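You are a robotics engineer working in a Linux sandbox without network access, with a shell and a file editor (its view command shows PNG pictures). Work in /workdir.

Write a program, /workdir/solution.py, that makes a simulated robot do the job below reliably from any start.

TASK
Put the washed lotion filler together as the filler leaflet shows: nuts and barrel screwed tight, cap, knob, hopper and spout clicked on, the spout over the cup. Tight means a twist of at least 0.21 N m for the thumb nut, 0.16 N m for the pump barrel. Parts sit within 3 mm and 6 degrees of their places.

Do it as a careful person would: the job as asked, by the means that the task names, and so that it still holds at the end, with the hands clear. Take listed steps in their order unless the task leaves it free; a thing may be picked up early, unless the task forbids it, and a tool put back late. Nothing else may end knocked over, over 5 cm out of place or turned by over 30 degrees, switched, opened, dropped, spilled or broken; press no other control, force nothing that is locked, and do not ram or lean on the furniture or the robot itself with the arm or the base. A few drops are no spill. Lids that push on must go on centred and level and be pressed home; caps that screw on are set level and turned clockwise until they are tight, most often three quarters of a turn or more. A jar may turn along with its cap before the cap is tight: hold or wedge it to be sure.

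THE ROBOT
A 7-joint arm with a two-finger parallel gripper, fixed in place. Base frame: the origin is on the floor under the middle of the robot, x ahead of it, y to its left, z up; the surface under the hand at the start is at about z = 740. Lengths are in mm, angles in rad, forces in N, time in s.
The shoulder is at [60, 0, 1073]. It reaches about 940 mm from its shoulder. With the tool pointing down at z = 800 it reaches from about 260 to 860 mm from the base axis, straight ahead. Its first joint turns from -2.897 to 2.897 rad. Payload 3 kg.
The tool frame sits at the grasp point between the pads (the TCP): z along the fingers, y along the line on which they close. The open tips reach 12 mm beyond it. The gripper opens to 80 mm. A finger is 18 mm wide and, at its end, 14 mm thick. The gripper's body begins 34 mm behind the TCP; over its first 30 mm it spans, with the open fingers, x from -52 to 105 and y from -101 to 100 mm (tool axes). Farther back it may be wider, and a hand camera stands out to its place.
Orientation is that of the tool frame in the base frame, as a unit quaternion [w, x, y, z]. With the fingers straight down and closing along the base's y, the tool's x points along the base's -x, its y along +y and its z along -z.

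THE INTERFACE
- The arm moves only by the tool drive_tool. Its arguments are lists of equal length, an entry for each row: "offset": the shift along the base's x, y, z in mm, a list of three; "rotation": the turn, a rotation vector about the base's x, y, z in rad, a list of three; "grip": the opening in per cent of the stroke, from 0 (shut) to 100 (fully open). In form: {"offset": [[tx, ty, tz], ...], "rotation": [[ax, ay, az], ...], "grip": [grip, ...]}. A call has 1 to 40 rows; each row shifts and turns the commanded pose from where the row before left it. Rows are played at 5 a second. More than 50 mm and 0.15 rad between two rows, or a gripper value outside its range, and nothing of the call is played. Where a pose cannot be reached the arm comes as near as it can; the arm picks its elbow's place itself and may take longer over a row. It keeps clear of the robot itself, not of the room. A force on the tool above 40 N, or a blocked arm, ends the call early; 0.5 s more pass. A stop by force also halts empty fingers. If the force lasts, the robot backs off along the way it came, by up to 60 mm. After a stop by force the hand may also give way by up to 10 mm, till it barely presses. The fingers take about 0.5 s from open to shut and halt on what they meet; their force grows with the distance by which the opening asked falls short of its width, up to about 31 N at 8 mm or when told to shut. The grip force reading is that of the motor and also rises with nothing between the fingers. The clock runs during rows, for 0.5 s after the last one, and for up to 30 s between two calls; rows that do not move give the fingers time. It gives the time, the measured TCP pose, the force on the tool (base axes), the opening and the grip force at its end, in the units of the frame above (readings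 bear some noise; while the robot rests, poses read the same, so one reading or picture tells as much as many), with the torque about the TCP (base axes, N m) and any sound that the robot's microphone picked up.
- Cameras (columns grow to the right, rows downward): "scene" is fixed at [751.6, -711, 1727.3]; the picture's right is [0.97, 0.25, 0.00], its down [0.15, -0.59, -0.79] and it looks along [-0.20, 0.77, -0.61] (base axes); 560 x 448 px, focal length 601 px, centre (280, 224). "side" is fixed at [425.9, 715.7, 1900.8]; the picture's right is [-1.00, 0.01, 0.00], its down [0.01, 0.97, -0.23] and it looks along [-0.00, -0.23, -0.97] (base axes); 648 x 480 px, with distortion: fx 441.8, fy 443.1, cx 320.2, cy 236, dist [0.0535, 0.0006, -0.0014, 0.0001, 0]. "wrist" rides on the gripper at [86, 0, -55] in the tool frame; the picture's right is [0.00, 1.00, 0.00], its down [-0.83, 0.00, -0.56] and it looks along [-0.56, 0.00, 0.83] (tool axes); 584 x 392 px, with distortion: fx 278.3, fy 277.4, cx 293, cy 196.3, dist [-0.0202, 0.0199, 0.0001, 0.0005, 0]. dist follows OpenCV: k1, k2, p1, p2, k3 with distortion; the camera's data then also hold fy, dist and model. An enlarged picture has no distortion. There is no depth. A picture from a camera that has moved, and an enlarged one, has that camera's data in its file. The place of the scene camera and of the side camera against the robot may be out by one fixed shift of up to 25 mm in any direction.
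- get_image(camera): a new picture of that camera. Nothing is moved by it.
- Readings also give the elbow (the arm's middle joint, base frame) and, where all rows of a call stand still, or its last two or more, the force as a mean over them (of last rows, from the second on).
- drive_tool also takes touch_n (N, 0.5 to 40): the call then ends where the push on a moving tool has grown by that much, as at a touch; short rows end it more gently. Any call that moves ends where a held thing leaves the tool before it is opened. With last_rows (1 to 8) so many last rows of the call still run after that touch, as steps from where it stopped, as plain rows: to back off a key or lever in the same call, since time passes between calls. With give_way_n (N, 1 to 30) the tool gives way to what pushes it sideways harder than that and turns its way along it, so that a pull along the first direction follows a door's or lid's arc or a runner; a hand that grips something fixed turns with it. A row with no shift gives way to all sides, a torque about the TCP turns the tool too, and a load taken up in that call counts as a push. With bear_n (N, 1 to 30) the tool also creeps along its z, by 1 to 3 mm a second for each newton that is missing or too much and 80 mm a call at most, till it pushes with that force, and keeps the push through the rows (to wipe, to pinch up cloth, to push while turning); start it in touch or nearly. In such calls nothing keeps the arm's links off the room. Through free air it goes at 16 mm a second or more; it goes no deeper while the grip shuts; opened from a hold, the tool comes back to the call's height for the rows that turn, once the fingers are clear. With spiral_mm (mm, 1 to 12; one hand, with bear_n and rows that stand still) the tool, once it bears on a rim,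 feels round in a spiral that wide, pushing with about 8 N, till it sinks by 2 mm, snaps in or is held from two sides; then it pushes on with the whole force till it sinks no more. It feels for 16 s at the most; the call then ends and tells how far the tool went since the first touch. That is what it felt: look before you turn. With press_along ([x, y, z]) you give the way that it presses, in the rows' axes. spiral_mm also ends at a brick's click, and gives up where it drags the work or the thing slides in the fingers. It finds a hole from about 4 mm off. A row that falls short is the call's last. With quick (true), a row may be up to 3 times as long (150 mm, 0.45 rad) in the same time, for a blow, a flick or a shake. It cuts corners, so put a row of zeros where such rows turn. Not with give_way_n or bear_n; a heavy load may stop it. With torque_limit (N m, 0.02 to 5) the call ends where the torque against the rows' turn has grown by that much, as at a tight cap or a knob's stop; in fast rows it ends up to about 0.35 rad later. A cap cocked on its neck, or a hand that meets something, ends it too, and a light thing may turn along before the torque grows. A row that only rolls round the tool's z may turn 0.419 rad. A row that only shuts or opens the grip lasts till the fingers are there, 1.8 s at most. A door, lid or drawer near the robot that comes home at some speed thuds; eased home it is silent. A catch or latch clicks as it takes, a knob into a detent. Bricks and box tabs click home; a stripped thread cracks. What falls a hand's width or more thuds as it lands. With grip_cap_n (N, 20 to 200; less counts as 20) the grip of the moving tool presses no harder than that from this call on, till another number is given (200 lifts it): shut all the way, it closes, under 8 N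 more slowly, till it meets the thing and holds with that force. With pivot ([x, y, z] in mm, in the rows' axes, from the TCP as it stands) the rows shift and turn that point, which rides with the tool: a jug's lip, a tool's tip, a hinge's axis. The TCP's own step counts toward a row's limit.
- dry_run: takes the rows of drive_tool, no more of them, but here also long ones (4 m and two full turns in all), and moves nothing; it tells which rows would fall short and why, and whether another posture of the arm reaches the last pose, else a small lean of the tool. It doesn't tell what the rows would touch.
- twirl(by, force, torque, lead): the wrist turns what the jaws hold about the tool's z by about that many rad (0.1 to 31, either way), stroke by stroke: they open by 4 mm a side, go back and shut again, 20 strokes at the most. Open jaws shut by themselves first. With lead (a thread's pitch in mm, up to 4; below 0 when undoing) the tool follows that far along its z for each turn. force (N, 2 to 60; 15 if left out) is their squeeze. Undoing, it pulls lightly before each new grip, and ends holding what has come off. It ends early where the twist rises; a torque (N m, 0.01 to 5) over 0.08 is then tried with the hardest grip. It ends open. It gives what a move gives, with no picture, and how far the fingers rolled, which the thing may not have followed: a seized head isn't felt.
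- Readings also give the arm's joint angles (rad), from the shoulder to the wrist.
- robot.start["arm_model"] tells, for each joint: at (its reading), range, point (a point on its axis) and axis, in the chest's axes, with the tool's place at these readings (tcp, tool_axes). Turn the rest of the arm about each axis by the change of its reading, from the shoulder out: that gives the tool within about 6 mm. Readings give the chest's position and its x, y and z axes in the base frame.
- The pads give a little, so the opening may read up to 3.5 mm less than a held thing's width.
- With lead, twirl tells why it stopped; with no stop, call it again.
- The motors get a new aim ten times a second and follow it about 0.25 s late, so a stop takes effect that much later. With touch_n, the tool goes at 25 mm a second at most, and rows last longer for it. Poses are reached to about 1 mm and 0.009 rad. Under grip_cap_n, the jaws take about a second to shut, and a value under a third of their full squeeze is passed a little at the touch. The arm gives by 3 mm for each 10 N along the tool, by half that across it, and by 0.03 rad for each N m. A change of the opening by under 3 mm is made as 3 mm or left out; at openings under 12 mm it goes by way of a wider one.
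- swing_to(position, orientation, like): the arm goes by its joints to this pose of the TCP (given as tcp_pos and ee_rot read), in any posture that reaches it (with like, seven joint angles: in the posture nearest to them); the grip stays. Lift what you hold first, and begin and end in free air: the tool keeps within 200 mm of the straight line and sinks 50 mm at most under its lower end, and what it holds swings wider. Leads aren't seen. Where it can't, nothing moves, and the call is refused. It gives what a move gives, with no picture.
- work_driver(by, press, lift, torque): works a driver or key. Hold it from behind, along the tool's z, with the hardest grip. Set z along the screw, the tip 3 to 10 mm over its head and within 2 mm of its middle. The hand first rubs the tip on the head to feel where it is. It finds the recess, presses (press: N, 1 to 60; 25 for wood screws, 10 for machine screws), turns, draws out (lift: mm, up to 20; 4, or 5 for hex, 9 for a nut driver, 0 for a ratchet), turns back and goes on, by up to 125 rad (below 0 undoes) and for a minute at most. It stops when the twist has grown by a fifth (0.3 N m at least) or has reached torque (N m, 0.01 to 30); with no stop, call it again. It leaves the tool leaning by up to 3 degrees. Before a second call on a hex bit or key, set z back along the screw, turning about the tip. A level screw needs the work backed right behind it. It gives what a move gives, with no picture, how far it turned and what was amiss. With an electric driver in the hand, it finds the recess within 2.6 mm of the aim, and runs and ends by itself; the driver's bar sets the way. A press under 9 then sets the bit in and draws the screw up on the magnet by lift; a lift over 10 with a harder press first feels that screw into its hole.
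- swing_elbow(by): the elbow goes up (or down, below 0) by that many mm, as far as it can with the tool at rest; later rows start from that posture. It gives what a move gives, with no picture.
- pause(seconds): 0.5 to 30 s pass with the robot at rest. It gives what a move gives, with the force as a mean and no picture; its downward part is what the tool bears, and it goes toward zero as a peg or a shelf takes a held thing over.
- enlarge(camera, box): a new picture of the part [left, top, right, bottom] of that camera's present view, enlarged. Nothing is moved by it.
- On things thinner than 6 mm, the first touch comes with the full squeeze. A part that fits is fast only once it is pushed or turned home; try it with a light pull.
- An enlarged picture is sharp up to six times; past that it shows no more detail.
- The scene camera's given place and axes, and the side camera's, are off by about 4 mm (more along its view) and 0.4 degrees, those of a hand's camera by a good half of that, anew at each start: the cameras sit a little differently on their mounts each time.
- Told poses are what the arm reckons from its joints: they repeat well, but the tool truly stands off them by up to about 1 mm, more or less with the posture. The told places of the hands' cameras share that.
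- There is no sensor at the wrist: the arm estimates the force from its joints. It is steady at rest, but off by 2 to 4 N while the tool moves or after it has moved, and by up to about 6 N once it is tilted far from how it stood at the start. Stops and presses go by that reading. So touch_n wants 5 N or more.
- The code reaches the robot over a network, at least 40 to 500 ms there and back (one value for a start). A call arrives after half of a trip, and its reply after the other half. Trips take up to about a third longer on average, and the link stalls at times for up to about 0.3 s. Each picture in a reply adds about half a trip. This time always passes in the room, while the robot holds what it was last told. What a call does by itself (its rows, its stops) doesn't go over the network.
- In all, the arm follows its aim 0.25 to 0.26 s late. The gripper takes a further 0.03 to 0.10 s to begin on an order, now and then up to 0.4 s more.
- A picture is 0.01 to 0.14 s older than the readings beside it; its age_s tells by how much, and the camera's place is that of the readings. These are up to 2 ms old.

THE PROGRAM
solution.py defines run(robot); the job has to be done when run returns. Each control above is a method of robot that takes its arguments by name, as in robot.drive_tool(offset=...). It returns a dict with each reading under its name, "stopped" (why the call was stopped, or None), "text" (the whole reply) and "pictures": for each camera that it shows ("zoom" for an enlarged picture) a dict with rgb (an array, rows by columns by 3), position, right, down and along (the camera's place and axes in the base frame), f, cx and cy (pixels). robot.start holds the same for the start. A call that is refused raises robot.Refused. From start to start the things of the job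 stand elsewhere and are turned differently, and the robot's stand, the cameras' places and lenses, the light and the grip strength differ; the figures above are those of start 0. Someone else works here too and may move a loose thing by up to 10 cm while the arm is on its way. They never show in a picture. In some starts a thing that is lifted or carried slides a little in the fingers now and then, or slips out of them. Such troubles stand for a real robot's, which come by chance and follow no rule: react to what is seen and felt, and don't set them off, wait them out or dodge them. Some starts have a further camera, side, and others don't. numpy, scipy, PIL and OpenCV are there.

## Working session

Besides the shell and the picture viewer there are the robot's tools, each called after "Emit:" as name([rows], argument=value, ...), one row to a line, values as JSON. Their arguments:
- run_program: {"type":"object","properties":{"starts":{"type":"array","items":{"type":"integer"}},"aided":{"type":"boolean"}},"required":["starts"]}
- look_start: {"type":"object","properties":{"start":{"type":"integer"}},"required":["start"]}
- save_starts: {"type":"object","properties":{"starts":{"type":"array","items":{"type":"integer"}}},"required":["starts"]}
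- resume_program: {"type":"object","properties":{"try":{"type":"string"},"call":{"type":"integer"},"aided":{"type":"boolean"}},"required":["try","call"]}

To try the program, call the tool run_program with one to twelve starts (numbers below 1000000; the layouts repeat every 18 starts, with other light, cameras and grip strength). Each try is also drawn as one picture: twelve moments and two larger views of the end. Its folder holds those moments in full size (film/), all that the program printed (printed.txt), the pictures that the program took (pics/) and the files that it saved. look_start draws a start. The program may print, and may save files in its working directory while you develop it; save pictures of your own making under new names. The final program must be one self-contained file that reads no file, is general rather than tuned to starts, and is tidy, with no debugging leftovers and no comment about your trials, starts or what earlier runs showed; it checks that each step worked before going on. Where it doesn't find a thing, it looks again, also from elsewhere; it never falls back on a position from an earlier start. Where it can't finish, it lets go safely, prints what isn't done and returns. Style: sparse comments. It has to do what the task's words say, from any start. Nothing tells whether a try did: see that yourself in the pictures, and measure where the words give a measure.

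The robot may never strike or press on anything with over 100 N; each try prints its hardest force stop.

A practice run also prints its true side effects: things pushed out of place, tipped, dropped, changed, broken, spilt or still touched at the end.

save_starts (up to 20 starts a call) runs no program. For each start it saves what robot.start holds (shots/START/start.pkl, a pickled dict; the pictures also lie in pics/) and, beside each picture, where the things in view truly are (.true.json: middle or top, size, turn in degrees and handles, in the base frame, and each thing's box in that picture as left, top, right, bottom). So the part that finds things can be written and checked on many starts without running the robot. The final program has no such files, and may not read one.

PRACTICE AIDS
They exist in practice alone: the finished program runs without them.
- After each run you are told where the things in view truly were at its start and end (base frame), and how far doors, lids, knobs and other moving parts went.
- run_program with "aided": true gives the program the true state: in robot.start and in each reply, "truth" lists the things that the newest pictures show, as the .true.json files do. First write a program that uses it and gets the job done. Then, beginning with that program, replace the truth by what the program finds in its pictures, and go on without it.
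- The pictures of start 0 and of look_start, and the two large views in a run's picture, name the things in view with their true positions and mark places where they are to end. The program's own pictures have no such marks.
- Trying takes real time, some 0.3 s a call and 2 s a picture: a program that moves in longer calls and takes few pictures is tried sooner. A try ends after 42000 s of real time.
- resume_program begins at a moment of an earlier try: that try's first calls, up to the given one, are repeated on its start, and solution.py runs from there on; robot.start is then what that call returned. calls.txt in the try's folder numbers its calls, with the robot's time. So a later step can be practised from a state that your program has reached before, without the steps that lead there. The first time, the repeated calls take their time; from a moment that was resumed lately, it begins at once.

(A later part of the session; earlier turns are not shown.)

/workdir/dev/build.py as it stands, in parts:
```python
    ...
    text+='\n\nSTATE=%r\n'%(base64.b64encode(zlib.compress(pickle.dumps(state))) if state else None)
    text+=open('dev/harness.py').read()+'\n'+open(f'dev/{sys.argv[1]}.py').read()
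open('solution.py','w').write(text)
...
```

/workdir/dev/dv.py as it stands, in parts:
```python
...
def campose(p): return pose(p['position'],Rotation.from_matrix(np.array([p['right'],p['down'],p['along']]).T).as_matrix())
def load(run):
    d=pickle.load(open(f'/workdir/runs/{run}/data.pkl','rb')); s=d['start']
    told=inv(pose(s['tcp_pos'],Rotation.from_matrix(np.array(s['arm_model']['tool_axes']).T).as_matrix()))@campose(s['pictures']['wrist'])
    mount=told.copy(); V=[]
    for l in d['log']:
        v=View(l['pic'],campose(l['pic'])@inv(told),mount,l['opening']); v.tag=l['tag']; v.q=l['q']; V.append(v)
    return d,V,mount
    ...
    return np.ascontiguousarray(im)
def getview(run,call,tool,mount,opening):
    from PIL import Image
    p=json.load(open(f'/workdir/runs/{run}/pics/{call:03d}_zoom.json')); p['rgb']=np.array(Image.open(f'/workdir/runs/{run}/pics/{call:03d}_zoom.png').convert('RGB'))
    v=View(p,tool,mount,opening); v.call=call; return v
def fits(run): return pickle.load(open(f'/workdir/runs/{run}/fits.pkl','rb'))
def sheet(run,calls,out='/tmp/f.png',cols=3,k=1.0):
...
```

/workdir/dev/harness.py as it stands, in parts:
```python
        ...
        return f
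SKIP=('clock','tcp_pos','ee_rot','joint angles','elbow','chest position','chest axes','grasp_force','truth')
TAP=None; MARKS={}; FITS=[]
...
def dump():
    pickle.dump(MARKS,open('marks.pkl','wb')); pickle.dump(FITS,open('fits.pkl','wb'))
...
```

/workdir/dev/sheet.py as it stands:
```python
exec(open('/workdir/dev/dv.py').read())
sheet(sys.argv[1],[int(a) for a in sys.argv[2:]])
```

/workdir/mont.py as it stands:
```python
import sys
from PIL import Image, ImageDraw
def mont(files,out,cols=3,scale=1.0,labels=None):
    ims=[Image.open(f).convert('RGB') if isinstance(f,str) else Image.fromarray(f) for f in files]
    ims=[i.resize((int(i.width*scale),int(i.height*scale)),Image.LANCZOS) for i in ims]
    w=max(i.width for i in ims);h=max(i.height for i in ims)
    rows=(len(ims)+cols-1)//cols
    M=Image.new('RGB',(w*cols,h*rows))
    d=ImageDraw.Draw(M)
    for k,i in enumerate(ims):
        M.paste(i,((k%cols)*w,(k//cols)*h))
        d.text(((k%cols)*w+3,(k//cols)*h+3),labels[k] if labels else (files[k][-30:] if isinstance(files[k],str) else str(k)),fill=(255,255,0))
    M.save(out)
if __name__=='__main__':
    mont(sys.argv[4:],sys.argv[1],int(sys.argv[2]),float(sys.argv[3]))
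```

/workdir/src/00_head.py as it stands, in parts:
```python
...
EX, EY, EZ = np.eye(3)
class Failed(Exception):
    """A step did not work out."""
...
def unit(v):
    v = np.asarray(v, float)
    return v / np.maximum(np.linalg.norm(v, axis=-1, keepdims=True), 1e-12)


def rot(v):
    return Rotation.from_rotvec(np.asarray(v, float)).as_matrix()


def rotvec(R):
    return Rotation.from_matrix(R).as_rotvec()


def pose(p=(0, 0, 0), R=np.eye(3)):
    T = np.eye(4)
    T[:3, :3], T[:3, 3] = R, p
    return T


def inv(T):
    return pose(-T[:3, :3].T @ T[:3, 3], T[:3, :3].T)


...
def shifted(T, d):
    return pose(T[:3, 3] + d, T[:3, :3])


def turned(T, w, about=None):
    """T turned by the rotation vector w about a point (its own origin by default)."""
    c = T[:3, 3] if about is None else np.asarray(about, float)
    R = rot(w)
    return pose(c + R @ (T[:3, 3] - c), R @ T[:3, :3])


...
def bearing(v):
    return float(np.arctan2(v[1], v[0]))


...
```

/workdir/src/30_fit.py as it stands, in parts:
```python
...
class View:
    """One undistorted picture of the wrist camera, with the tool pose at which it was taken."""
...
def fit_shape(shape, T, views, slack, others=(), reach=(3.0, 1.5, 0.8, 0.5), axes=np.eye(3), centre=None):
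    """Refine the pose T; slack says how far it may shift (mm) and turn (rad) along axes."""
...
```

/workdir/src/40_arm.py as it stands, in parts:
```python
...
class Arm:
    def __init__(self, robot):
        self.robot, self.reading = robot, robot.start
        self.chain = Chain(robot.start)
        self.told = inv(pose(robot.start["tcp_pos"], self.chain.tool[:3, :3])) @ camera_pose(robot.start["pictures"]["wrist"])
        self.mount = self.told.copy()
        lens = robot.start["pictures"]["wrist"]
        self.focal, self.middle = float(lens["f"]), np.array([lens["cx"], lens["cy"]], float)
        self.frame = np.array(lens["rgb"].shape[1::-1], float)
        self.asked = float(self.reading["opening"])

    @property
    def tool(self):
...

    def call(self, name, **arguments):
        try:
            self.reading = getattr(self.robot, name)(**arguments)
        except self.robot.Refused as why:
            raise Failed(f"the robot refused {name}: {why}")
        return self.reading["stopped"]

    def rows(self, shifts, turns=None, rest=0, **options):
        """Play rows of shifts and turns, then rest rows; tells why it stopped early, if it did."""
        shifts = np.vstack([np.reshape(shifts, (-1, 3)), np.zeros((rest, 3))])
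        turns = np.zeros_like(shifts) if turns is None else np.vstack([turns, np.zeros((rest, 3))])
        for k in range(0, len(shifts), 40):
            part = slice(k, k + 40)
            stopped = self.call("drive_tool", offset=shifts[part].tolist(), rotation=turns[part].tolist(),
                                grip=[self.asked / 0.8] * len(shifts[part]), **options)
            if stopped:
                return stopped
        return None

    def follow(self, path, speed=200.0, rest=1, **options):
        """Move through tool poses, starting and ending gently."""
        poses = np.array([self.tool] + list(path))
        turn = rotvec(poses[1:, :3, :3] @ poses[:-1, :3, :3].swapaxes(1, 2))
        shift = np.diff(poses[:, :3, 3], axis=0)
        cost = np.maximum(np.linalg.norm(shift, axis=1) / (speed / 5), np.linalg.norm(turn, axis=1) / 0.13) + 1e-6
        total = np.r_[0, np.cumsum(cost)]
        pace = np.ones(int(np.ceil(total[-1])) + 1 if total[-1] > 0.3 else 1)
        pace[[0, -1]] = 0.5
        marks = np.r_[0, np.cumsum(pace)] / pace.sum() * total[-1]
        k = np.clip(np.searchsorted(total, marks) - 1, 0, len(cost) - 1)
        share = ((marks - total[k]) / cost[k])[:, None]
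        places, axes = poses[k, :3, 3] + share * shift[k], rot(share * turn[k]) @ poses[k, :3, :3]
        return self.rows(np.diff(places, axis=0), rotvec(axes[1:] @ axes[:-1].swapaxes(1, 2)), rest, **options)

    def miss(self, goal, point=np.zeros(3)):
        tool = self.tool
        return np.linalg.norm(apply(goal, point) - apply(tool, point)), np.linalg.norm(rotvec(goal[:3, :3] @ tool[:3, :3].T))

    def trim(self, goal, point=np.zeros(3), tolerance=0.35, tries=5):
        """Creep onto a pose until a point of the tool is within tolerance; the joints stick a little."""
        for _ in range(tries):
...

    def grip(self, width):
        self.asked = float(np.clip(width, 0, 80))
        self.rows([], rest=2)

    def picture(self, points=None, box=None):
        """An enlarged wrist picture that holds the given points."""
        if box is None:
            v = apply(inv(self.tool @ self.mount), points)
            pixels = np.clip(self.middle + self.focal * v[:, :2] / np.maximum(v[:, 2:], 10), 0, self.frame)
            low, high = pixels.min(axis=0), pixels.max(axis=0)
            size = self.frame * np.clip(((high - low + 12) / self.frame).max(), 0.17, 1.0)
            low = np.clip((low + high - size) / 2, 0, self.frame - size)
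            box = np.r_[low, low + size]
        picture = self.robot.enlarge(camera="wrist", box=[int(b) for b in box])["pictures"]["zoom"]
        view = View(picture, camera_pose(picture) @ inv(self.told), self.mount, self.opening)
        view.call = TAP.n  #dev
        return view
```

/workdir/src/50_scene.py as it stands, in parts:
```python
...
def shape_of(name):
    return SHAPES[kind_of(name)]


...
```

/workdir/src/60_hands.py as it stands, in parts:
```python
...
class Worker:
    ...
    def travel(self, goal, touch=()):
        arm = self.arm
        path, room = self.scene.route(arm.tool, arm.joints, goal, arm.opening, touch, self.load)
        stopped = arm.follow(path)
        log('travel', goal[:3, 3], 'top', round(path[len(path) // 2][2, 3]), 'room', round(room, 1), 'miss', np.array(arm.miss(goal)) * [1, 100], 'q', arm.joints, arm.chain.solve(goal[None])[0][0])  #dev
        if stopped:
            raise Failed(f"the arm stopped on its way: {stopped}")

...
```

Emit:
run_program(starts=[0], aided=true)

```text
start 0: the program ran to its end; ended at 90 s after 101 calls; force stops 0; side effects: none; picture: runs/008_start0/film.png
truly, at the start (base frame, mm): filler base middle [361.0, 452.0, 777.0], turned -46.0 degrees; valve block middle [213.0, 739.0, 759.0], turned -45.0 degrees; check valve middle [-35.0, 633.0, 759.0], turned 179.0 degrees; check valve middle [46.0, 601.0, 759.0], turned 134.0 degrees; gasket middle [103.0, 629.0, 755.0], turned -45.0 degrees; port cover middle [158.0, 684.0, 766.0], turned -45.0 degrees; piston middle [576.0, 221.0, 812.0], turned -45.0 degrees; dose collar middle [602.0, 112.0, 753.0], turned -135.0 degrees; drip cup middle [415.0, 220.0, 756.0], turned -117.0 degrees; hopper lid middle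 [501.0, 309.0, 760.0], turned -5.0 degrees; thumb nut middle [74.0, 553.0, 753.0], turned -45.0 degrees; thumb nut middle [213.0, 385.0, 748.0], turned -146.0 degrees; pump barrel middle [647.0, 292.0, 792.0], turned -45.0 degrees; barrel cap middle [498.0, 143.0, 754.0], turned -45.0 degrees; plunger knob middle [534.0, 97.0, 758.0], turned 118.0 degrees; spout middle [657.0, 210.0, 754.0], turned 82.0 degrees
truly, at the end (base frame, mm): filler base middle [361.0, 452.0, 777.0], turned -46.0 degrees; valve block middle [213.0, 739.0, 759.0], turned -45.0 degrees; check valve middle [-35.0, 633.0, 759.0], turned 179.0 degrees; check valve middle [46.0, 601.0, 759.0], turned 134.0 degrees; gasket middle [103.0, 629.0, 755.0], turned -45.0 degrees; port cover middle [158.0, 684.0, 766.0], turned -45.0 degrees; piston middle [576.0, 221.0, 812.0], turned -45.0 degrees; dose collar middle [602.0, 112.0, 753.0], turned -135.0 degrees; drip cup middle [415.0, 220.0, 756.0], turned -117.0 degrees; hopper lid middle [501.0, 309.0, 760.0], turned -5.0 degrees; thumb nut middle [74.0, 553.0, 753.0], turned -45.0 degrees; thumb nut middle [213.0, 385.0, 748.0], turned -146.0 degrees; pump barrel middle [647.0, 292.0, 792.0], turned -45.0 degrees; barrel cap middle [498.0, 143.0, 754.0], turned -45.0 degrees; plunger knob middle [534.0, 97.0, 758.0], turned 118.0 degrees; spout middle [657.0, 210.0, 754.0], turned 82.0 degrees
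 0.   0.   0.   0.   0.   0.   0. ]
 [ 0.   0.   0.   0.   0.   0.   0.   0.   0.   0.   0.   0.   0.   0. ]]
yaw+2
[[ 0.   0.   0.   0.   0.   0.   0.   0.   0.   0.  -0.1  0.   0.   0. ]
 [-0.1 -0.1 -0.1 -0.1 -0.1 -0.1 -0.1 -0.1 -0.1 -0.1  0.  -0.1 -0.1 -0.1]
 [-0.1 -0.1 -0.2 -0.1 -0.1 -0.1 -0.1 -0.1 -0.1 -0.1 -0.1 -0.2 -0.1 -0.1]
 [ 0.   1.8  1.8  1.8  1.8  1.8  0.   0.   0.   0.   0.   0.   0.   0. ]
 [ 0.   0.9  0.9  0.9  0.9  0.9  0.   0.   0.   0.   0.   0.   0.   0. ]
 [ 0.   8.9  8.9  8.9  8.9  8.9 16.1 16.1 16.1 16.1 24.2 26.8 26.8 26.8]]
yaw-2
[[  0.    0.    0.    0.    0.    0.    0.    0.    0.1   0.    0.    0.    0.    0.1]
 [  0.    0.    0.    0.    0.    0.    0.    0.    0.    0.    0.    0.    0.    0. ]
 [  0.    0.    0.    0.    0.    0.    0.    0.   -0.1   0.    0.    0.    0.   -0.1]
 [  0.    0.    0.    0.   -0.   -0.   -0.   -0.   -0.   -0.   -0.   -0.   -0.   -0. ]
 [  0.    0.    0.    0.   -0.   -0.   -0.   -0.   -0.   -0.   -0.   -0.   -0.   -0. ]
 [  0.    0.    0.    0.  -10.7 -10.7 -10.7 -10.7 -19.7 -19.7 -19.7 -19.7 -19.7 -26.8]]
down4
[[ -0.4  -0.1   0.1   0.1   0.2   0.1   0.2   0.2]
 [  0.1   0.3   0.3   0.5   0.4   0.5   0.3   0.5]
 [ -3.1  -7.1 -11.9 -16.  -19.2 -23.3 -27.  -32. ]
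 [  0.    0.    0.    0.    0.    0.    0.    0. ]
 [  0.    0.    0.    0.    0.    0.    0.    0. ]
 [  0.    0.    0.    0.    0.    0.    0.    0. ]]
up4
[[-0.2  0.1  0.   0.   0.1  0.2 -0.1  0. ]
 [-0.1 -0.1 -0.3 -0.2  0.  -0.2 -0.3 -0.3]
 [ 4.3  8.3 12.8 16.4 20.6 24.5 28.7 32.8]
 [ 0.   0.   0.   0.   0.   0.   0.   0. ]
 [ 0.   0.   0.   0.   0.   0.   0.   0. ]
 [ 0.   0.   0.   0.   0.   0.   0.   0. ]]
rx+2
[[ 0.   0.  -0.2 -0.2 -0.2 -0.2 -0.2 -0.1 -0.2 -0.2 -0.3 -0.2]
 [ 0.   0.   0.1  0.   0.   0.   0.   0.2  0.2  0.2  0.   0.1]
 [-0.1 -0.1  0.  -0.3 -0.2 -0.2 -0.2 -0.3 -0.4 -0.4 -0.4 -0.3]
 [ 0.   0.   9.9  9.9  9.9  9.9  9.9 16.1 17.  17.  26.  24.2]
 [ 0.   0.   2.5  2.5  2.5  2.5  2.5 -1.1 -2.9 -2.9  1.4  0.5]
 [ 0.   0.  -0.  -0.  -0.  -0.  -0.  -0.  -0.  -0.  -0.  -0. ]]
rx-2
[[  0.    0.    0.1   0.    0.    0.    0.    0.    0.    0.    0.   -0.1]
 [  0.    0.    0.    0.    0.1   0.1   0.1   0.1   0.1   0.2   0.1   0.2]
 [ -0.1  -0.1   0.   -0.1   0.    0.    0.   -0.1   0.    0.    0.    0. ]
 [  0.    0.   -9.   -9.   -9.   -9.   -9.  -17.1 -17.1 -17.1 -17.1 -24.2]
 [  0.    0.   -4.3  -4.3  -4.3  -4.3  -4.3  -6.   -6.   -6.   -6.   -0.5]
 [  0.    0.   -0.   -0.   -0.   -0.   -0.   -0.   -0.   -0.   -0.    0. ]]
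```

```bash
cd /workdir && head -48 runs/008_start0/printed.txt; ls runs/007_start0/pics | tr '\n' ' '; head -20 runs/007_start0/calls.txt
```

```text
[-0.001, -0.434, 0.901, 0.0] [0.681, 0.34, 0.269, 2.105, -0.134, 0.712, 0.14] [399.6, 470.0, 899.6] clock: 2.6
tcp_pos: [399.6, 470.0, 899.6]
ee_rot: [-0.001, -0.434, 0.901, 0.0]
ft_force: [0.0, -0.4, 0.1]
ft_torque: [0.0, -0.23, -0.22]
opening: 80.0
grasp_force: 0.0
joint angles: [0.681, 0.34, 0.269, 2.105, -0.134, 0.712, 0.14]
elbow: [187.0, 131.1, 1344.0]
joints allow a turn about the tool's z of: [2.094, -4.363]
chest position: [-0.0, -0.0, 1072.9]
chest axes: [[1.0, 0.0001, 0.0], [-0.0001, 1.0, 0.0], [0.0, 0.0, 1.0]]
still
[[ 0.1  0.   0.   0. ]
 [-0.1 -0.1 -0.1 -0.1]
 [ 0.   0.   0.   0. ]
 [ 0.   0.   0.   0. ]
 [ 0.   0.   0.   0. ]
 [ 0.   0.   0.   0. ]]
x+.3
[[ 0.   1.2  1.1  1.1  2.1  2.1  2.1  2.1  3.1  3.1  3.1  4.4  4.3  4.3]
 [ 0.   0.3  0.3  0.3  0.3  0.4  0.4  0.4  0.6  0.6  0.6 -0.3 -0.2 -0.2]
 [ 0.  -0.3 -0.2 -0.2 -0.1  0.   0.   0.  -0.2 -0.2 -0.2 -0.1 -0.1 -0.1]
 [ 0.   0.   0.   0.   0.   0.   0.   0.   0.   0.   0.   0.   0.   0. ]
 [ 0.   0.   0.   0.   0.   0.   0.   0.   0.   0.   0.   0.   0.   0. ]
 [ 0.   0.   0.   0.   0.   0.   0.   0.   0.   0.   0.   0.   0.   0. ]]
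x-.3
[[ 0.   0.   0.  -1.  -1.  -1.  -2.3 -2.2 -2.2 -2.2 -3.4 -3.4 -3.4 -4.1]
 [ 0.   0.   0.  -0.2 -0.3 -0.3  0.7  0.6  0.6  0.6  0.3  0.3  0.3 -0.1]
 [ 0.   0.   0.   0.2  0.1  0.1  0.   0.   0.   0.   0.2  0.1  0.1  0. ]
 [ 0.   0.   0.   0.   0.   0.   0.   0.   0.   0.   0.   0.   0.   0. ]
 [ 0.   0.   0.   0.   0.   0.   0.   0.   0.   0.   0.   0.   0.   0. ]
 [ 0.   0.   0.   0.   0.   0.   0.   0.   0.   0.   0.   0.   0.   0. ]]
yaw+2
[[ 0.   0.   0.   0.   0.   0.   0.   0.   0.   0.  -0.1  0.   0.   0. ]
 [-0.1 -0.1 -0.1 -0.1 -0.1 -0.1 -0.1 -0.1 -0.1 -0.1  0.  -0.1 -0.1 -0.1]
 [-0.1 -0.1 -0.2 -0.1 -0.1 -0.1 -0.1 -0.1 -0.1 -0.1 -0.1 -0.2 -0.1 -0.1]
 [ 0.   1.8  1.8  1.8  1.8  1.8  0.   0.   0.   0.   0.   0.   0.   0. ]
 [ 0.   0.9  0.9  0.9  0.9  0.9  0.   0.   0.   0.   0.   0.   0.   0. ]
 [ 0.   8.9  8.9  8.9  8.9  8.9 16.1 16.1 16.1 16.1 24.2 26.8 26.8 26.8]]
yaw-2
[[  0.    0.    0.    0.    0.    0.    0.    0.    0.1   0.    0.    0.    0.    0.1]
 [  0.    0.    0.    0.    0.    0.    0.    0.    0.    0.    0.    0.    0.    0. ]
 [  0.    0.    0.    0.    0.    0.    0.    0.   -0.1   0.    0.    0.    0.   -0.1]
 [  0.    0.    0.    0.   -0.   -0.   -0.   -0.   -0.   -0.   -0.   -0.   -0.   -0. ]
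 [  0.    0.    0.    0.   -0.   -0.   -0.   -0.   -0.   -0.   -0.   -0.   -0.   -0. ]
 [  0.    0.    0.    0.  -10.7 -10.7 -10.7 -10.7 -19.7 -19.7 -19.7 -19.7 -19.7 -26.8]]
down4
000_scene.json 000_scene.png 000_side.json 000_side.png 000_wrist.json 000_wrist.png 002_zoom.json 002_zoom.png 005_zoom.json 005_zoom.png 007_zoom.json 007_zoom.png 019_zoom.json 019_zoom.png 022_zoom.json 022_zoom.png 023_zoom.json 023_zoom.png 036_zoom.json 036_zoom.png 039_zoom.json 039_zoom.png 041_zoom.json 041_zoom.png 053_zoom.json 053_zoom.png 056_zoom.json 056_zoom.png 057_zoom.json 057_zoom.png 070_zoom.json 070_zoom.png 072_zoom.json 072_zoom.png 075_zoom.json 075_zoom.png 081_zoom.json 081_zoom.png 083_zoom.json 083_zoom.png 084_zoom.json 084_zoom.png 097_zoom.json 097_zoom.png 100_zoom.json 100_zoom.png 102_zoom.json 102_zoom.png 114_zoom.json 114_zoom.png 116_zoom.json 116_zoom.png 117_zoom.json 117_zoom.png 130_zoom.json 130_zoom.png 132_zoom.json 132_zoom.png 135_zoom.json 135_zoom.png 146_zoom.json 146_zoom.png 148_zoom.json 148_zoom.png 149_zoom.json 149_zoom.png 162_zoom.json 162_zoom.png 164_zoom.json 164_zoom.png 166_zoom.json 166_zoom.png 177_zoom.json 177_zoom.png 180_zoom.json 180_zoom.png 181_zoom.json 181_zoom.png 1 2.7 s drive_tool
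2 2.8 s enlarge
3 7.0 s drive_tool
4 7.1 s enlarge
5 8.8 s drive_tool
6 8.9 s enlarge
7 10.0 s drive_tool
8 10.9 s drive_tool
9 11.8 s drive_tool
10 12.6 s drive_tool
11 13.5 s drive_tool
12 15.6 s drive_tool
13 17.4 s drive_tool
14 18.6 s drive_tool
15 21.1 s drive_tool
16 21.3 s enlarge
17 24.7 s drive_tool
18 24.9 s enlarge
19 25.2 s enlarge
20 26.8 s drive_tool
```

```bash
cd /workdir && python3 - <<'E'
s=open('src/40_arm.py').read()
a=s.index("    def call(self, name, **arguments):"); b=s.index("    def grip(self, width):")
s=s[:a]+'''    def call(self, name, **arguments):
        try:
            self.reading = getattr(self.robot, name)(**arguments)
        except self.robot.Refused as why:
            raise Failed(f"the robot refused {name}: {why}")
        return self.reading["stopped"]

    def rows(self, shifts, turns=None, rest=0, **options):
        """Play rows of shifts and turns, then rest rows; tells why it stopped early, if it did."""
        shifts = np.reshape(np.asarray(shifts, float), (-1, 3))
        turns = np.zeros_like(shifts) if turns is None else np.asarray(turns, float)
        padded = [np.vstack([part, np.zeros((rest, 3))]) for part in (shifts, turns)]
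        for k in range(0, len(padded[0]), 40):
            offset, rotation = (part[k:k + 40].tolist() for part in padded)
            stopped = self.call("drive_tool", offset=offset, rotation=rotation, grip=[self.asked / 0.8] * len(offset), **options)
            if stopped:
                break
        self.reckon(shifts, turns, bool(stopped))
        return stopped

    def reckon(self, shifts, turns, stopped):
        """Follow the commanded pose. The tool lags it by up to a dead band, along its last motion only."""
        for shift, turn in zip(shifts, turns):
            self.aim = shifted(turned(self.aim, turn), shift)
        tool = self.tool
        lags = [self.aim[:3, 3] - tool[:3, 3], rotvec(self.aim[:3, :3] @ tool[:3, :3].T)]
        for k, (steps, band) in enumerate(((shifts, 1.0), (turns, 0.009))):
            sizes = np.linalg.norm(steps, axis=1)
            if sizes.sum() > 2 * band:
                last = unit(steps[sizes > min(0.3 * band, 0.5 * sizes.max())][-1])
                lags[k] = last * (0.0 if stopped else np.clip(lags[k] @ last, 0, band))
        self.aim = shifted(turned(tool, lags[1]), lags[0])

    def follow(self, path, speed=200.0, rest=1, **options):
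        """Move through tool poses, starting and ending gently."""
        poses = np.array([self.aim] + list(path))
        turn = rotvec(poses[1:, :3, :3] @ poses[:-1, :3, :3].swapaxes(1, 2))
        shift = np.diff(poses[:, :3, 3], axis=0)
        cost = np.maximum(np.linalg.norm(shift, axis=1) / (speed / 5), np.linalg.norm(turn, axis=1) / 0.13) + 1e-6
        total = np.r_[0, np.cumsum(cost)]
        pace = np.ones(int(np.ceil(total[-1])) + 1 if total[-1] > 0.3 else 1)
        pace[[0, -1]] = 0.5
        marks = np.r_[0, np.cumsum(pace)] / pace.sum() * total[-1]
        k = np.clip(np.searchsorted(total, marks) - 1, 0, len(cost) - 1)
        share = ((marks - total[k]) / cost[k])[:, None]
        places, axes = poses[k, :3, 3] + share * shift[k], rot(share * turn[k]) @ poses[k, :3, :3]
        return self.rows(np.diff(places, axis=0), rotvec(axes[1:] @ axes[:-1].swapaxes(1, 2)), rest, **options)

    def miss(self, goal):
        tool = self.tool
        return goal[:3, 3] - tool[:3, 3], rotvec(goal[:3, :3] @ tool[:3, :3].T)

    def trim(self, goal, way=-EZ, idle=EZ):
        """Arrive along way and about the axis idle, so that the dead band leaves no error across them."""
        for _ in range(3):
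            near = shifted(turned(goal, idle * 0.024), -way * 4)
            shift, turn = near[:3, 3] - self.aim[:3, 3], rotvec(near[:3, :3] @ self.aim[:3, :3].T)
            n = int(max(np.linalg.norm(shift) / 15, np.linalg.norm(turn) / 0.08)) + 1
            self.rows([shift / n] * n + [way * 2] * 2, [turn / n] * n + [idle * -0.0135] * 2, rest=1)
            shift, turn = self.miss(goal)
            log('  trim', shift, turn * 1000)  #dev
            if np.linalg.norm(np.cross(shift, way)) < 0.36 and np.linalg.norm(np.cross(turn, idle)) < 0.004:
                break

'''+s[b:]
s=s.replace('''        self.asked = float(self.reading["opening"])
''','''        self.asked = float(self.reading["opening"])
        self.aim = self.tool
''')
s=s.replace("        view.call = TAP.n  #dev\n","        keep_view(view, picture)  #dev\n")
open('src/40_arm.py','w').write(s)
s=open('src/60_hands.py').read()
s=s.replace("np.array(arm.miss(goal)) * [1, 100]","np.linalg.norm(arm.miss(goal), axis=1) * [1, 100]")
open('src/60_hands.py','w').write(s)
s=open('dev/harness.py').read()
s+='''def keep_view(view,picture):
    view.call=TAP.n
    pickle.dump(dict(f=picture['f'],cx=picture['cx'],cy=picture['cy'],png=cv2.imencode('.png',view.rgb)[1],tool=view.tool,mount=view.mount.copy(),opening=view.opening),open(f'v{TAP.n:04d}.pkl','wb'))
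'''
s=s.replace("""'chest axes','grasp_force','truth')""","""'chest axes','grasp_force','truth',"joints allow a turn about the tool's z of")""")
open('dev/harness.py','w').write(s)
s=open('dev/dv.py').read()
a=s.index("def getview"); b=s.index("def fits")
s=s[:a]+'''def getview(run,call,tool=None,mount=None,opening=None):
    p=pickle.load(open(f'/workdir/runs/{run}/v{call:04d}.pkl','rb')); p['rgb']=cv2.imdecode(p['png'],1)
    v=View(p,p['tool'],p['mount'] if mount is None else mount,p['opening']); v.call=call; return v
def log(*a): pass
def record(*a): pass
def show(T): return f'{T[:3,3]} z{T[:3,2]*100} yaw{np.degrees(bearing(T[:3,0])):.1f}'
'''+s[b:]
open('dev/dv.py','w').write(s)
# convert run 007
import json,glob,pickle,cv2,numpy as np
calls=[int(l.split()[0]) for l in open('runs/007_start0/calls.txt') if 'enlarge' in l]
F=pickle.load(open('runs/007_start0/fits.pkl','rb')); info={v[0]:v for f in F for v in f[3]}
for c,f in zip(calls,sorted(glob.glob('runs/007_start0/pics/*zoom.json'))):
    p=json.load(open(f)); im=cv2.imread(f[:-4]+'png')[:,:,::-1].copy()
    pickle.dump(dict(f=p['f'],cx=p['cx'],cy=p['cy'],png=cv2.imencode('.png',im)[1],tool=info[c][1],mount=info[c][2],opening=info[c][3]),open(f'runs/007_start0/v{c:04d}.pkl','wb'))
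E
python3 dev/sheet.py 007_start0 16 18 44 95 123 151
```

```text
(no output)
```

View /tmp/f.png

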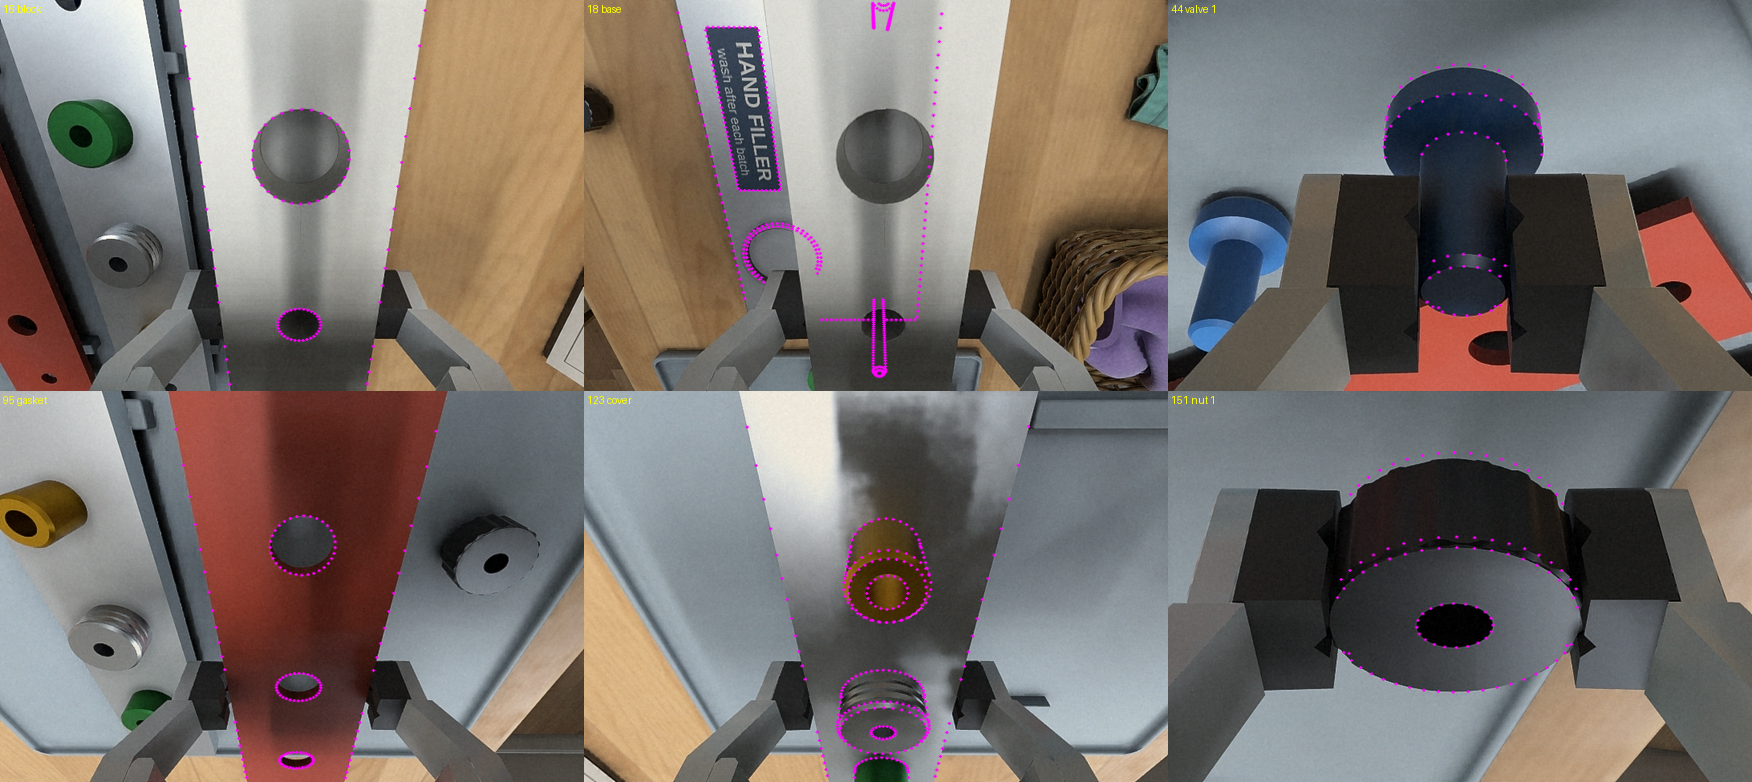

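```bash
cd /workdir && cat > /tmp/a.py <<'E'
exec(open('/workdir/dev/dv.py').read())
run='007_start0'; F=fits(run)
for c in (4,6,16,83,85,95,98,109,111,113,123):
    f=[f for f in F if any(v[0]==c for v in f[3])][-1]; v=getview(run,c); n=f[1]
    out=[]
    for sl in ((5,5,5,0,0,.05),(5,5,5,.05,.05,.05)):
        r=fit_shape(shape_of(n),f[2],[v],sl,reach=(2,1,.6,.4,.3,.3))
        out.append(show(r.T)+f' {r.score:.2f}')
    G=inv(v.tool)@r.T
    print(c,n,v.tool[:3,3],'|',' | '.join(out),G[:3,3])
E
python3 /tmp/a.py
```

```text
4 block [223.8  727.55 840.08] | [212.35 738.69 745.14] z[  0.   0. 100.] yaw-44.9 0.99 | [212.39 738.63 744.96] z[ -0.11   0.21 100.  ] yaw-44.9 0.99 [-3.02  0.05 96.39]
6 block [216.31 733.78 797.96] | [211.95 738.51 745.12] z[  0.   0. 100.] yaw-44.9 0.98 | [212.05 738.47 745.02] z[ -0.34   0.1  100.  ] yaw-44.9 0.99 [-4.17  0.49 53.15]
16 block [211.64 738.25 800.81] | [211.44 738.29 779.72] z[ -0.26  -0.08 100.  ] yaw-44.9 0.95 | [211.42 738.24 779.78] z[ -0.23   0.25 100.  ] yaw-44.9 0.96 [-4.13 -0.22 20.62]
83 gasket [102.11 630.68 835.89] | [102.3  629.1  752.86] z[  0.   0. 100.] yaw-44.9 0.99 | [102.35 629.04 753.06] z[ -0.04   0.28 100.  ] yaw-44.9 1.00 [ 0.66  0.9  82.84]
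85 gasket [101.54 629.67 794.02] | [102.3  628.85 753.42] z[  0.   0. 100.] yaw-44.9 0.98 | [102.3  628.85 753.42] z[  0.21   0.22 100.  ] yaw-44.9 0.98 [ 1.12  0.21 40.59]
95 gasket [100.34 629.93 795.88] | [101.69 628.88 787.96] z[ -0.25  -0.16 100.  ] yaw-44.9 0.93 | [101.71 628.88 787.96] z[  0.01   0.24 100.  ] yaw-44.9 0.94 [ 1.72 -0.18  7.92]
98 gasket [384.44 482.49 884.5 ] | [385.73 481.42 876.56] z[  0.33  -0.29 100.  ] yaw-45.6 0.96 | [385.74 481.42 876.56] z[  0.46  -0.15 100.  ] yaw-45.6 0.96 [ 1.72 -0.16  7.93]
109 gasket [384.33 482.25 882.54] | [385.32 480.99 814.85] z[  0.46   0.6  100.  ] yaw-45.4 0.99 | [385.34 480.98 814.91] z[ -0.07   0.17 100.  ] yaw-45.4 0.99 [ 2.43  0.1  67.6 ]
111 cover [156.85 686.03 838.89] | [157.8  683.9  752.78] z[  0.   0. 100.] yaw-44.9 0.91 | [157.83 683.88 752.86] z[ -0.09   0.05 100.  ] yaw-44.9 0.91 [ 2.41  0.71 86.02]
113 cover [156.81 684.13 796.07] | [157.5  683.76 752.76] z[  0.   0. 100.] yaw-44.9 0.87 | [157.54 683.72 752.83] z[ -0.09   0.14 100.  ] yaw-44.9 0.86 [ 0.63  0.01 43.24]
123 cover [155.5  685.1  797.96] | [157.44 683.46 788.05] z[ -0.18   0.13 100.  ] yaw-44.9 0.88 | [157.42 683.46 788.05] z[ -0.01   0.27 100.  ] yaw-44.9 0.88 [ 2.48 -0.15  9.92]
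```

```bash
cd /workdir && cat > /tmp/a.py <<'E'
exec(open('/workdir/dev/dv.py').read())
for run in ('006_start0','006_start5'):
    d,V,m=load(run); print('told',m[:3,3],rotvec(m[:3,:3])*1000)
    for l in d['log'][::6]:
        M=inv(l['tool'])@campose(l['pic']); print(l['tag'],M[:3,3],rotvec(M[:3,:3]@m[:3,:3].T)*1000,l['tool'][:3,3],np.degrees(bearing(-l['tool'][:3,0])).round())
E
python3 /tmp/a.py
```

```text
told [ 86.69   0.23 -54.81] [-468.65 -468.43 1520.15]
survey [ 86.43  -0.21 -53.9 ] [ 0.47 -2.26  0.35] [ 467.3 -248.8 1059.9] -28.0
check valve [ 86.43   0.43 -54.65] [0.82 0.4  1.25] [-54.  624.  859.7] 24.0
thumb nut [ 86.31   0.13 -54.41] [ 0.6  -1.28 -0.33] [ 50.4 547.4 860. ] 13.0
port cover [ 86.36   0.06 -54.57] [0.57 0.49 0.88] [ 95.9 675.4 929.8] 8.0
thumb nut [ 86.74   0.1  -54.53] [ 0.81 -0.62 -0.43] [185.3 389.  860.1] -8.0
fingers [ 85.97   0.91 -54.4 ] [0.84 0.64 0.77] [326.5 408.7 929.3] 51.0
hopper [ 86.32   0.49 -54.31] [ 1.29  0.18 -0.19] [547.6 338.5 914.7] 32.0
drip cup [ 86.37   0.57 -54.71] [0.97 1.42 1.26] [363.  192.6 915.1] 28.0
piston [ 86.53   0.16 -54.81] [-0.39  1.23  1.22] [556.2 212.7 915.7] 21.0
barrel cap [ 86.24   0.52 -54.57] [0.67 0.05 0.58] [438.8 126.2 915.7] 16.0
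plunger knob [ 86.27   0.38 -54.55] [0.5  1.43 0.28] [476.8  86.8 915.3] 10.0
told [ 85.01  -0.42 -54.47] [-468.29 -467.32 1518.58]
survey [ 85.16   0.09 -54.57] [ 1.78 -0.04 -0.02] [ 467.8 -249.3 1059.9] -28.0
check valve [ 84.88  -0.16 -54.69] [0.67 1.15 1.36] [416.2 558.7 859.8] -17.0
thumb nut [ 84.86  -0.09 -54.64] [ 0.39 -0.15  0.82] [420.8 440.  860. ] -25.0
port cover [ 84.98  -0.01 -54.38] [-0.6  -0.94  1.78] [536.9 507.6 930. ] -30.0
thumb nut [ 85.43   0.11 -54.62] [-0.31  0.11  0.67] [408.8 234.4 860. ] -42.0
fingers [ 85.2   -0.56 -54.46] [-0.94  1.72 -0.41] [513.8 146.4 930.1] 16.0
hopper lid [ 85.19  -0.12 -54.63] [-0.   -0.33  1.31] [478.5 -31.6 915. ] -4.0
drip cup [ 85.21  -0.26 -54.45] [ 0.64 -0.08 -0.07] [394.  -48.1 914.6] -7.0
pump barrel [ 85.28  -0.22 -54.5 ] [-0.9   0.01  1.14] [ 614.3 -162.6  915.5] -15.0
barrel cap [ 84.9   -0.07 -54.27] [-1.76  0.12  0.42] [ 397.2 -173.   915. ] -24.0
spout [ 85.32  -0.23 -54.37] [-0.07 -0.1   0.84] [ 605.2 -269.7  915.9] -24.0
```

```bash
cd /workdir && for r in 006 007 008; do cat runs/${r}_start0/pics/000_wrist.json; echo; done; cat runs/007_start0/pics/097_zoom.json; python3 - <<'E'
import pickle,numpy as np
np.set_printoptions(precision=3,suppress=True)
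m=pickle.load(open('/workdir/runs/007_start0/marks.pkl','rb'))
print(m['gasket']['arm']['told'],m['gasket']['arm']['mount'],m['gasket']['start']['tcp_pos'],m['gasket']['start']['arm_model']['tool_axes'])
E
grep -n "self.told" src/40_arm.py
```

```text
{"position": [426.2, 224.6, 1045.7], "right": [-0.0005, 1.0, -0.0008], "down": [0.8263, 0.0008, 0.5632], "along": [0.5632, -0.0004, -0.8264], "f": 278.3, "cx": 293.0, "cy": 196.3, "fy": 277.4, "dist": [-0.0202, 0.0199, 0.0001, 0.0005, 0], "model": "radial", "age_s": 0.023}
{"position": [426.2, 224.6, 1045.7], "right": [-0.0005, 1.0, -0.0008], "down": [0.8263, 0.0008, 0.5632], "along": [0.5632, -0.0004, -0.8264], "f": 278.3, "cx": 293.0, "cy": 196.3, "fy": 277.4, "dist": [-0.0202, 0.0199, 0.0001, 0.0005, 0], "model": "radial", "age_s": 0.023}
{"position": [426.2, 224.6, 1045.7], "right": [-0.0005, 1.0, -0.0008], "down": [0.8263, 0.0008, 0.5632], "along": [0.5632, -0.0004, -0.8264], "f": 278.3, "cx": 293.0, "cy": 196.3, "fy": 277.4, "dist": [-0.0202, 0.0199, 0.0001, 0.0005, 0], "model": "radial", "age_s": 0.023}
{"position": [364.6, 502.7, 906.6], "right": [0.7064, 0.7077, -0.0081], "down": [0.5901, -0.5826, 0.559], "along": [0.3908, -0.3997, -0.8292], "f": 1150.4, "cx": 269.3, "cy": 122.2, "age_s": 0.034}[[ -0.001  -0.826  -0.563  86.694]
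 [  1.     -0.001  -0.      0.226]
 [ -0.     -0.563   0.826 -54.809]
 [  0.      0.      0.      1.   ]] [[  0.     -0.826  -0.563  86.407]
 [  1.      0.      0.001  -2.409]
 [ -0.     -0.563   0.826 -56.798]
 [  0.      0.      0.      1.   ]] [512.9, 224.4, 990.9] [[-1.0, -0.001, -0.0001], [-0.001, 1.0, -0.0011], [0.0001, -0.0011, -1.0]]
81:        self.told = inv(pose(robot.start["tcp_pos"], self.chain.tool[:3, :3])) @ camera_pose(robot.start["pictures"]["wrist"])
82:        self.mount = self.told.copy()
184:        view = View(picture, camera_pose(picture) @ inv(self.told), self.mount, self.opening)
```

```bash
cd /workdir && cat runs/007_start0/pics/100_zoom.json; echo; cat runs/007_start0/pics/005_zoom.json; echo;  cat runs/007_start0/pics/039_zoom.json; echo; cat runs/007_start0/pics/072_zoom.json; cat > /tmp/a.py <<'E'
exec(open('/workdir/dev/dv.py').read())
run='007_start0'
goals={2:[348.52,436.37,890],4:[223.54,728.46,840.5],18:[389.2,479.42,861.18],32:[-35,633,849],46:[350.14,518.47,868.47],60:[46,601,849],69:[426.33,441.96,867.65],83:[103,629,837],97:[385.7,481.73,884.58],111:[158,684,839],125:[383.62,482.6,887.05],139:[74,553,834],153:[455.15,409.81,891.54]}
for c,g in goals.items():
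    v=getview(run,c); d=v.tool[:3,3]-g; print(c,d,d@v.tool[:3,:3],np.degrees(bearing(-v.tool[:3,0])).round())
E
python3 /tmp/a.py
```

```text
{"position": [162.9, 569.5, 891.4], "right": [-0.7084, -0.7058, 0.0014], "down": [-0.586, 0.5891, 0.5564], "along": [-0.3935, 0.3933, -0.8309], "f": 329.6, "cx": 283.0, "cy": 234.3, "age_s": 0.032}
{"position": [171.6, 780.4, 910.8], "right": [0.7077, 0.7065, -0.0028], "down": [0.6512, -0.6507, 0.3904], "along": [0.274, -0.2782, -0.9207], "f": 294.5, "cx": 286.7, "cy": 209.4, "age_s": 0.046}
{"position": [-119.0, 612.2, 902.8], "right": [-0.2423, 0.9702, 0.0034], "down": [0.7991, 0.1976, 0.5678], "along": [0.5502, 0.1402, -0.8232], "f": 1338.5, "cx": 280.0, "cy": 310.6, "age_s": 0.036}
{"position": [-40.9, 602.5, 903.6], "right": [0.0156, 0.9999, -0.0053], "down": [0.8262, -0.0099, 0.5634], "along": [0.5633, -0.0131, -0.8262], "f": 1321.3, "cx": 273.0, "cy": 297.4, "age_s": 0.018}2 [ 0.24  0.56 -0.09] [-0.59  0.16  0.08] 51.0
4 [ 0.26 -0.91 -0.42] [-0.9  -0.46  0.25] -45.0
18 [-0.11 -0.93 -0.86] [-0.74 -0.73  0.73] -45.0
32 [ 0.42  0.27 -0.52] [-0.46  0.15  0.52] 14.0
46 [ 0.08 -0.46 -0.73] [-0.31 -0.35  0.73] -31.0
60 [-0.2  -0.34 -0.18] [ 0.2  -0.34  0.18] -1.0
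69 [-0.59 -0.36  0.21] [ 0.16 -0.67 -0.2 ] -45.0
83 [-0.89  1.68 -1.11] [-1.83 -0.56  1.09] 135.0
97 [-1.26  0.74 -0.2 ] [-1.42  0.38  0.2 ] 135.0
111 [-1.15  2.03 -0.11] [-2.25 -0.62  0.12] 135.0
125 [-1.38  0.73 -0.07] [-1.49  0.47  0.05] 135.0
139 [-1.89  1.22 -0.4 ] [-2.25 -0.1   0.4 ] 150.0
153 [-0.3   0.91 -0.44] [-0.91  0.31  0.43] 89.0
```

```bash
cd /workdir && cat > /tmp/a.py <<'E'
exec(open('/workdir/dev/dv.py').read())
for run in ('006_start0','006_start5'):
    d,V,m=load(run)
    for l,v in zip(d['log'],V):
      if l['tag'] in('filler base','survey','gasket'):
        print(l['tag'],v.tool[:3,3]-l['tool'][:3,3],rotvec(v.tool[:3,:3]@l['tool'][:3,:3].T)*1000,l['tool'][:3,3],np.degrees(bearing(-l['tool'][:3,0])).round(),l['q'])
E
python3 /tmp/a.py
```

```text
survey [-0.13 -0.5  -0.81] [-1.56 -1.73 -0.17] [ 467.3 -248.8 1059.9] -28.0 [-0.045, 0.014, -0.497, 2.037, -0.014, 1.442, -0.051]
survey [ 0.08 -0.2  -0.68] [-0.24  0.53 -0.34] [ 528.8  -36.5 1060.2] -4.0 [0.173, -0.01, -0.248, 2.063, -0.005, 1.435, -0.005]
survey [-0.03  0.34 -0.57] [ 0.19  0.47 -0.9 ] [ 498.   181.6 1060.4] 20.0 [0.389, 0.007, -0.002, 2.042, 0.014, 1.449, 0.033]
survey [ 0.12  0.4  -0.61] [-0.91 -1.56 -1.03] [ 381.2  368.  1060.1] 44.0 [0.607, 0.044, 0.237, 2.0, 0.019, 1.443, 0.079]
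survey [-0.15  0.77 -0.98] [-0.89  0.09 -1.47] [ 198.6  491.3 1059.6] 68.0 [0.834, 0.126, 0.469, 1.911, -0.014, 1.468, 0.127]
survey [-0.77  0.88 -0.88] [-1.07 -1.49 -1.49] [ -17.8  529.2 1060.6] 92.0 [1.168, 0.215, 0.583, 1.815, -0.066, 1.491, 0.168]
gasket [-1.4   0.75 -0.4 ] [-1.1  -1.93 -1.34] [164.6 593.6 929.7] 150.0 [0.644, 0.469, 0.803, 1.988, -0.442, 0.866, -0.927]
gasket [-0.19  0.88 -0.14] [-0.37 -2.68  0.59] [ 91.3 559.4 929.9] 81.0 [0.848, 0.286, 0.677, 2.164, -0.253, 0.766, 0.283]
gasket [ 0.21 -0.04 -0.48] [ 0.06 -0.04  1.27] [ 33.8 614.1 930.1] 12.0 [1.166, 0.408, 0.476, 1.95, -0.241, 0.843, 1.56]
filler base [-1.65  0.63 -0.35] [ 0.65 -1.35 -1.03] [413.5 433.4 929.3] 161.0 [0.651, 0.227, 0.239, 2.18, -0.079, 0.737, -1.862]
filler base [-0.95  0.81 -0.55] [-0.62 -1.11  0.21] [378.2 398.9 930.7] 108.0 [0.71, 0.099, 0.187, 2.349, -0.024, 0.696, -0.976]
filler base [ 0.11  0.88 -0.46] [-0.98 -0.21 -1.2 ] [326.4 408.7 929.3] 51.0 [0.787, 0.044, 0.204, 2.428, -0.009, 0.668, 0.103]
filler base [ 0.48  0.02 -0.09] [-0.5  -0.89  0.42] [305.  457.4 929.7] -6.0 [0.873, 0.124, 0.206, 2.316, -0.038, 0.707, 1.208]
filler base [-0.52 -1.02 -0.33] [ 0.9  -0.21 -0.57] [331.3 498.7 930.2] -57.0 [1.08, 0.241, -0.007, 2.145, -0.003, 0.75, 2.08]
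survey [0.11 0.42 0.15] [-1.49  0.74  0.62] [ 467.8 -249.3 1059.9] -28.0 [-0.176, 0.016, -0.368, 2.035, -0.01, 1.442, -0.054]
survey [-0.16  0.02  0.31] [ 0.43 -0.31 -0.89] [ 529.   -36.2 1060.4] -4.0 [0.052, -0.009, -0.126, 2.061, -0.007, 1.438, 0.003]
survey [-0.24 -0.34  0.07] [-0.28 -0.63  0.35] [ 497.8  181.3 1059.8] 20.0 [0.276, 0.003, 0.112, 2.049, 0.014, 1.44, 0.028]
survey [-0.52 -0.08  0.07] [ 0.35 -0.55 -0.57] [ 381.7  367.9 1059.9] 44.0 [0.501, 0.049, 0.346, 1.995, 0.012, 1.449, 0.079]
survey [ 0.1  -0.87 -0.15] [ 1.01 -1.22  0.73] [ 198.1  491.5 1060. ] 68.0 [0.737, 0.129, 0.572, 1.913, -0.026, 1.466, 0.141]
survey [ 0.29 -1.   -0.15] [ 0.67 -1.13 -1.21] [ -18.   529.5 1059.7] 92.0 [0.995, 0.251, 0.775, 1.813, -0.112, 1.496, 0.202]
gasket [ 0.18 -1.16  0.08] [ 0.62 -0.06 -0.39] [539.7 403.8 929.5] 112.0 [0.112, 0.489, 0.642, 1.892, -0.372, 0.885, -1.009]
gasket [-0.16 -0.52 -0.15] [-0.31  0.3  -1.28] [461.9 422.6 930.5] 42.0 [0.33, 0.319, 0.497, 2.08, -0.218, 0.787, 0.22]
gasket [0.22 0.3  0.05] [2.07 0.14 0.14] [451.1 501.1 929.6] -26.0 [0.625, 0.442, 0.309, 1.864, -0.169, 0.864, 1.478]
filler base [ 0.53 -1.16  0.01] [-0.51  0.45 -1.95] [598.7 116.5 930. ] 125.0 [0.108, 0.204, 0.106, 2.199, -0.035, 0.745, -1.941]
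filler base [-0.01 -1.1   0.07] [ 0.72 -0.28  0.46] [551.  109.6 929.9] 73.0 [0.169, 0.079, 0.051, 2.377, -0.009, 0.681, -1.052]
filler base [-0.24 -0.14 -0.15] [0.49 1.91 0.13] [513.8 146.4 930.1] 16.0 [0.239, 0.012, 0.072, 2.464, 0.002, 0.663, 0.028]
filler base [ 0.6   0.05 -0.1 ] [-1.09  0.85 -0.8 ] [524.9 198.2 929.8] -41.0 [0.309, 0.087, 0.093, 2.365, -0.005, 0.691, 1.127]
filler base [ 0.75  0.08 -0.2 ] [0.88 0.28 0.18] [569.5 217.2 929.9] -93.0 [0.38, 0.208, 0.023, 2.194, -0.01, 0.74, 2.035]
```

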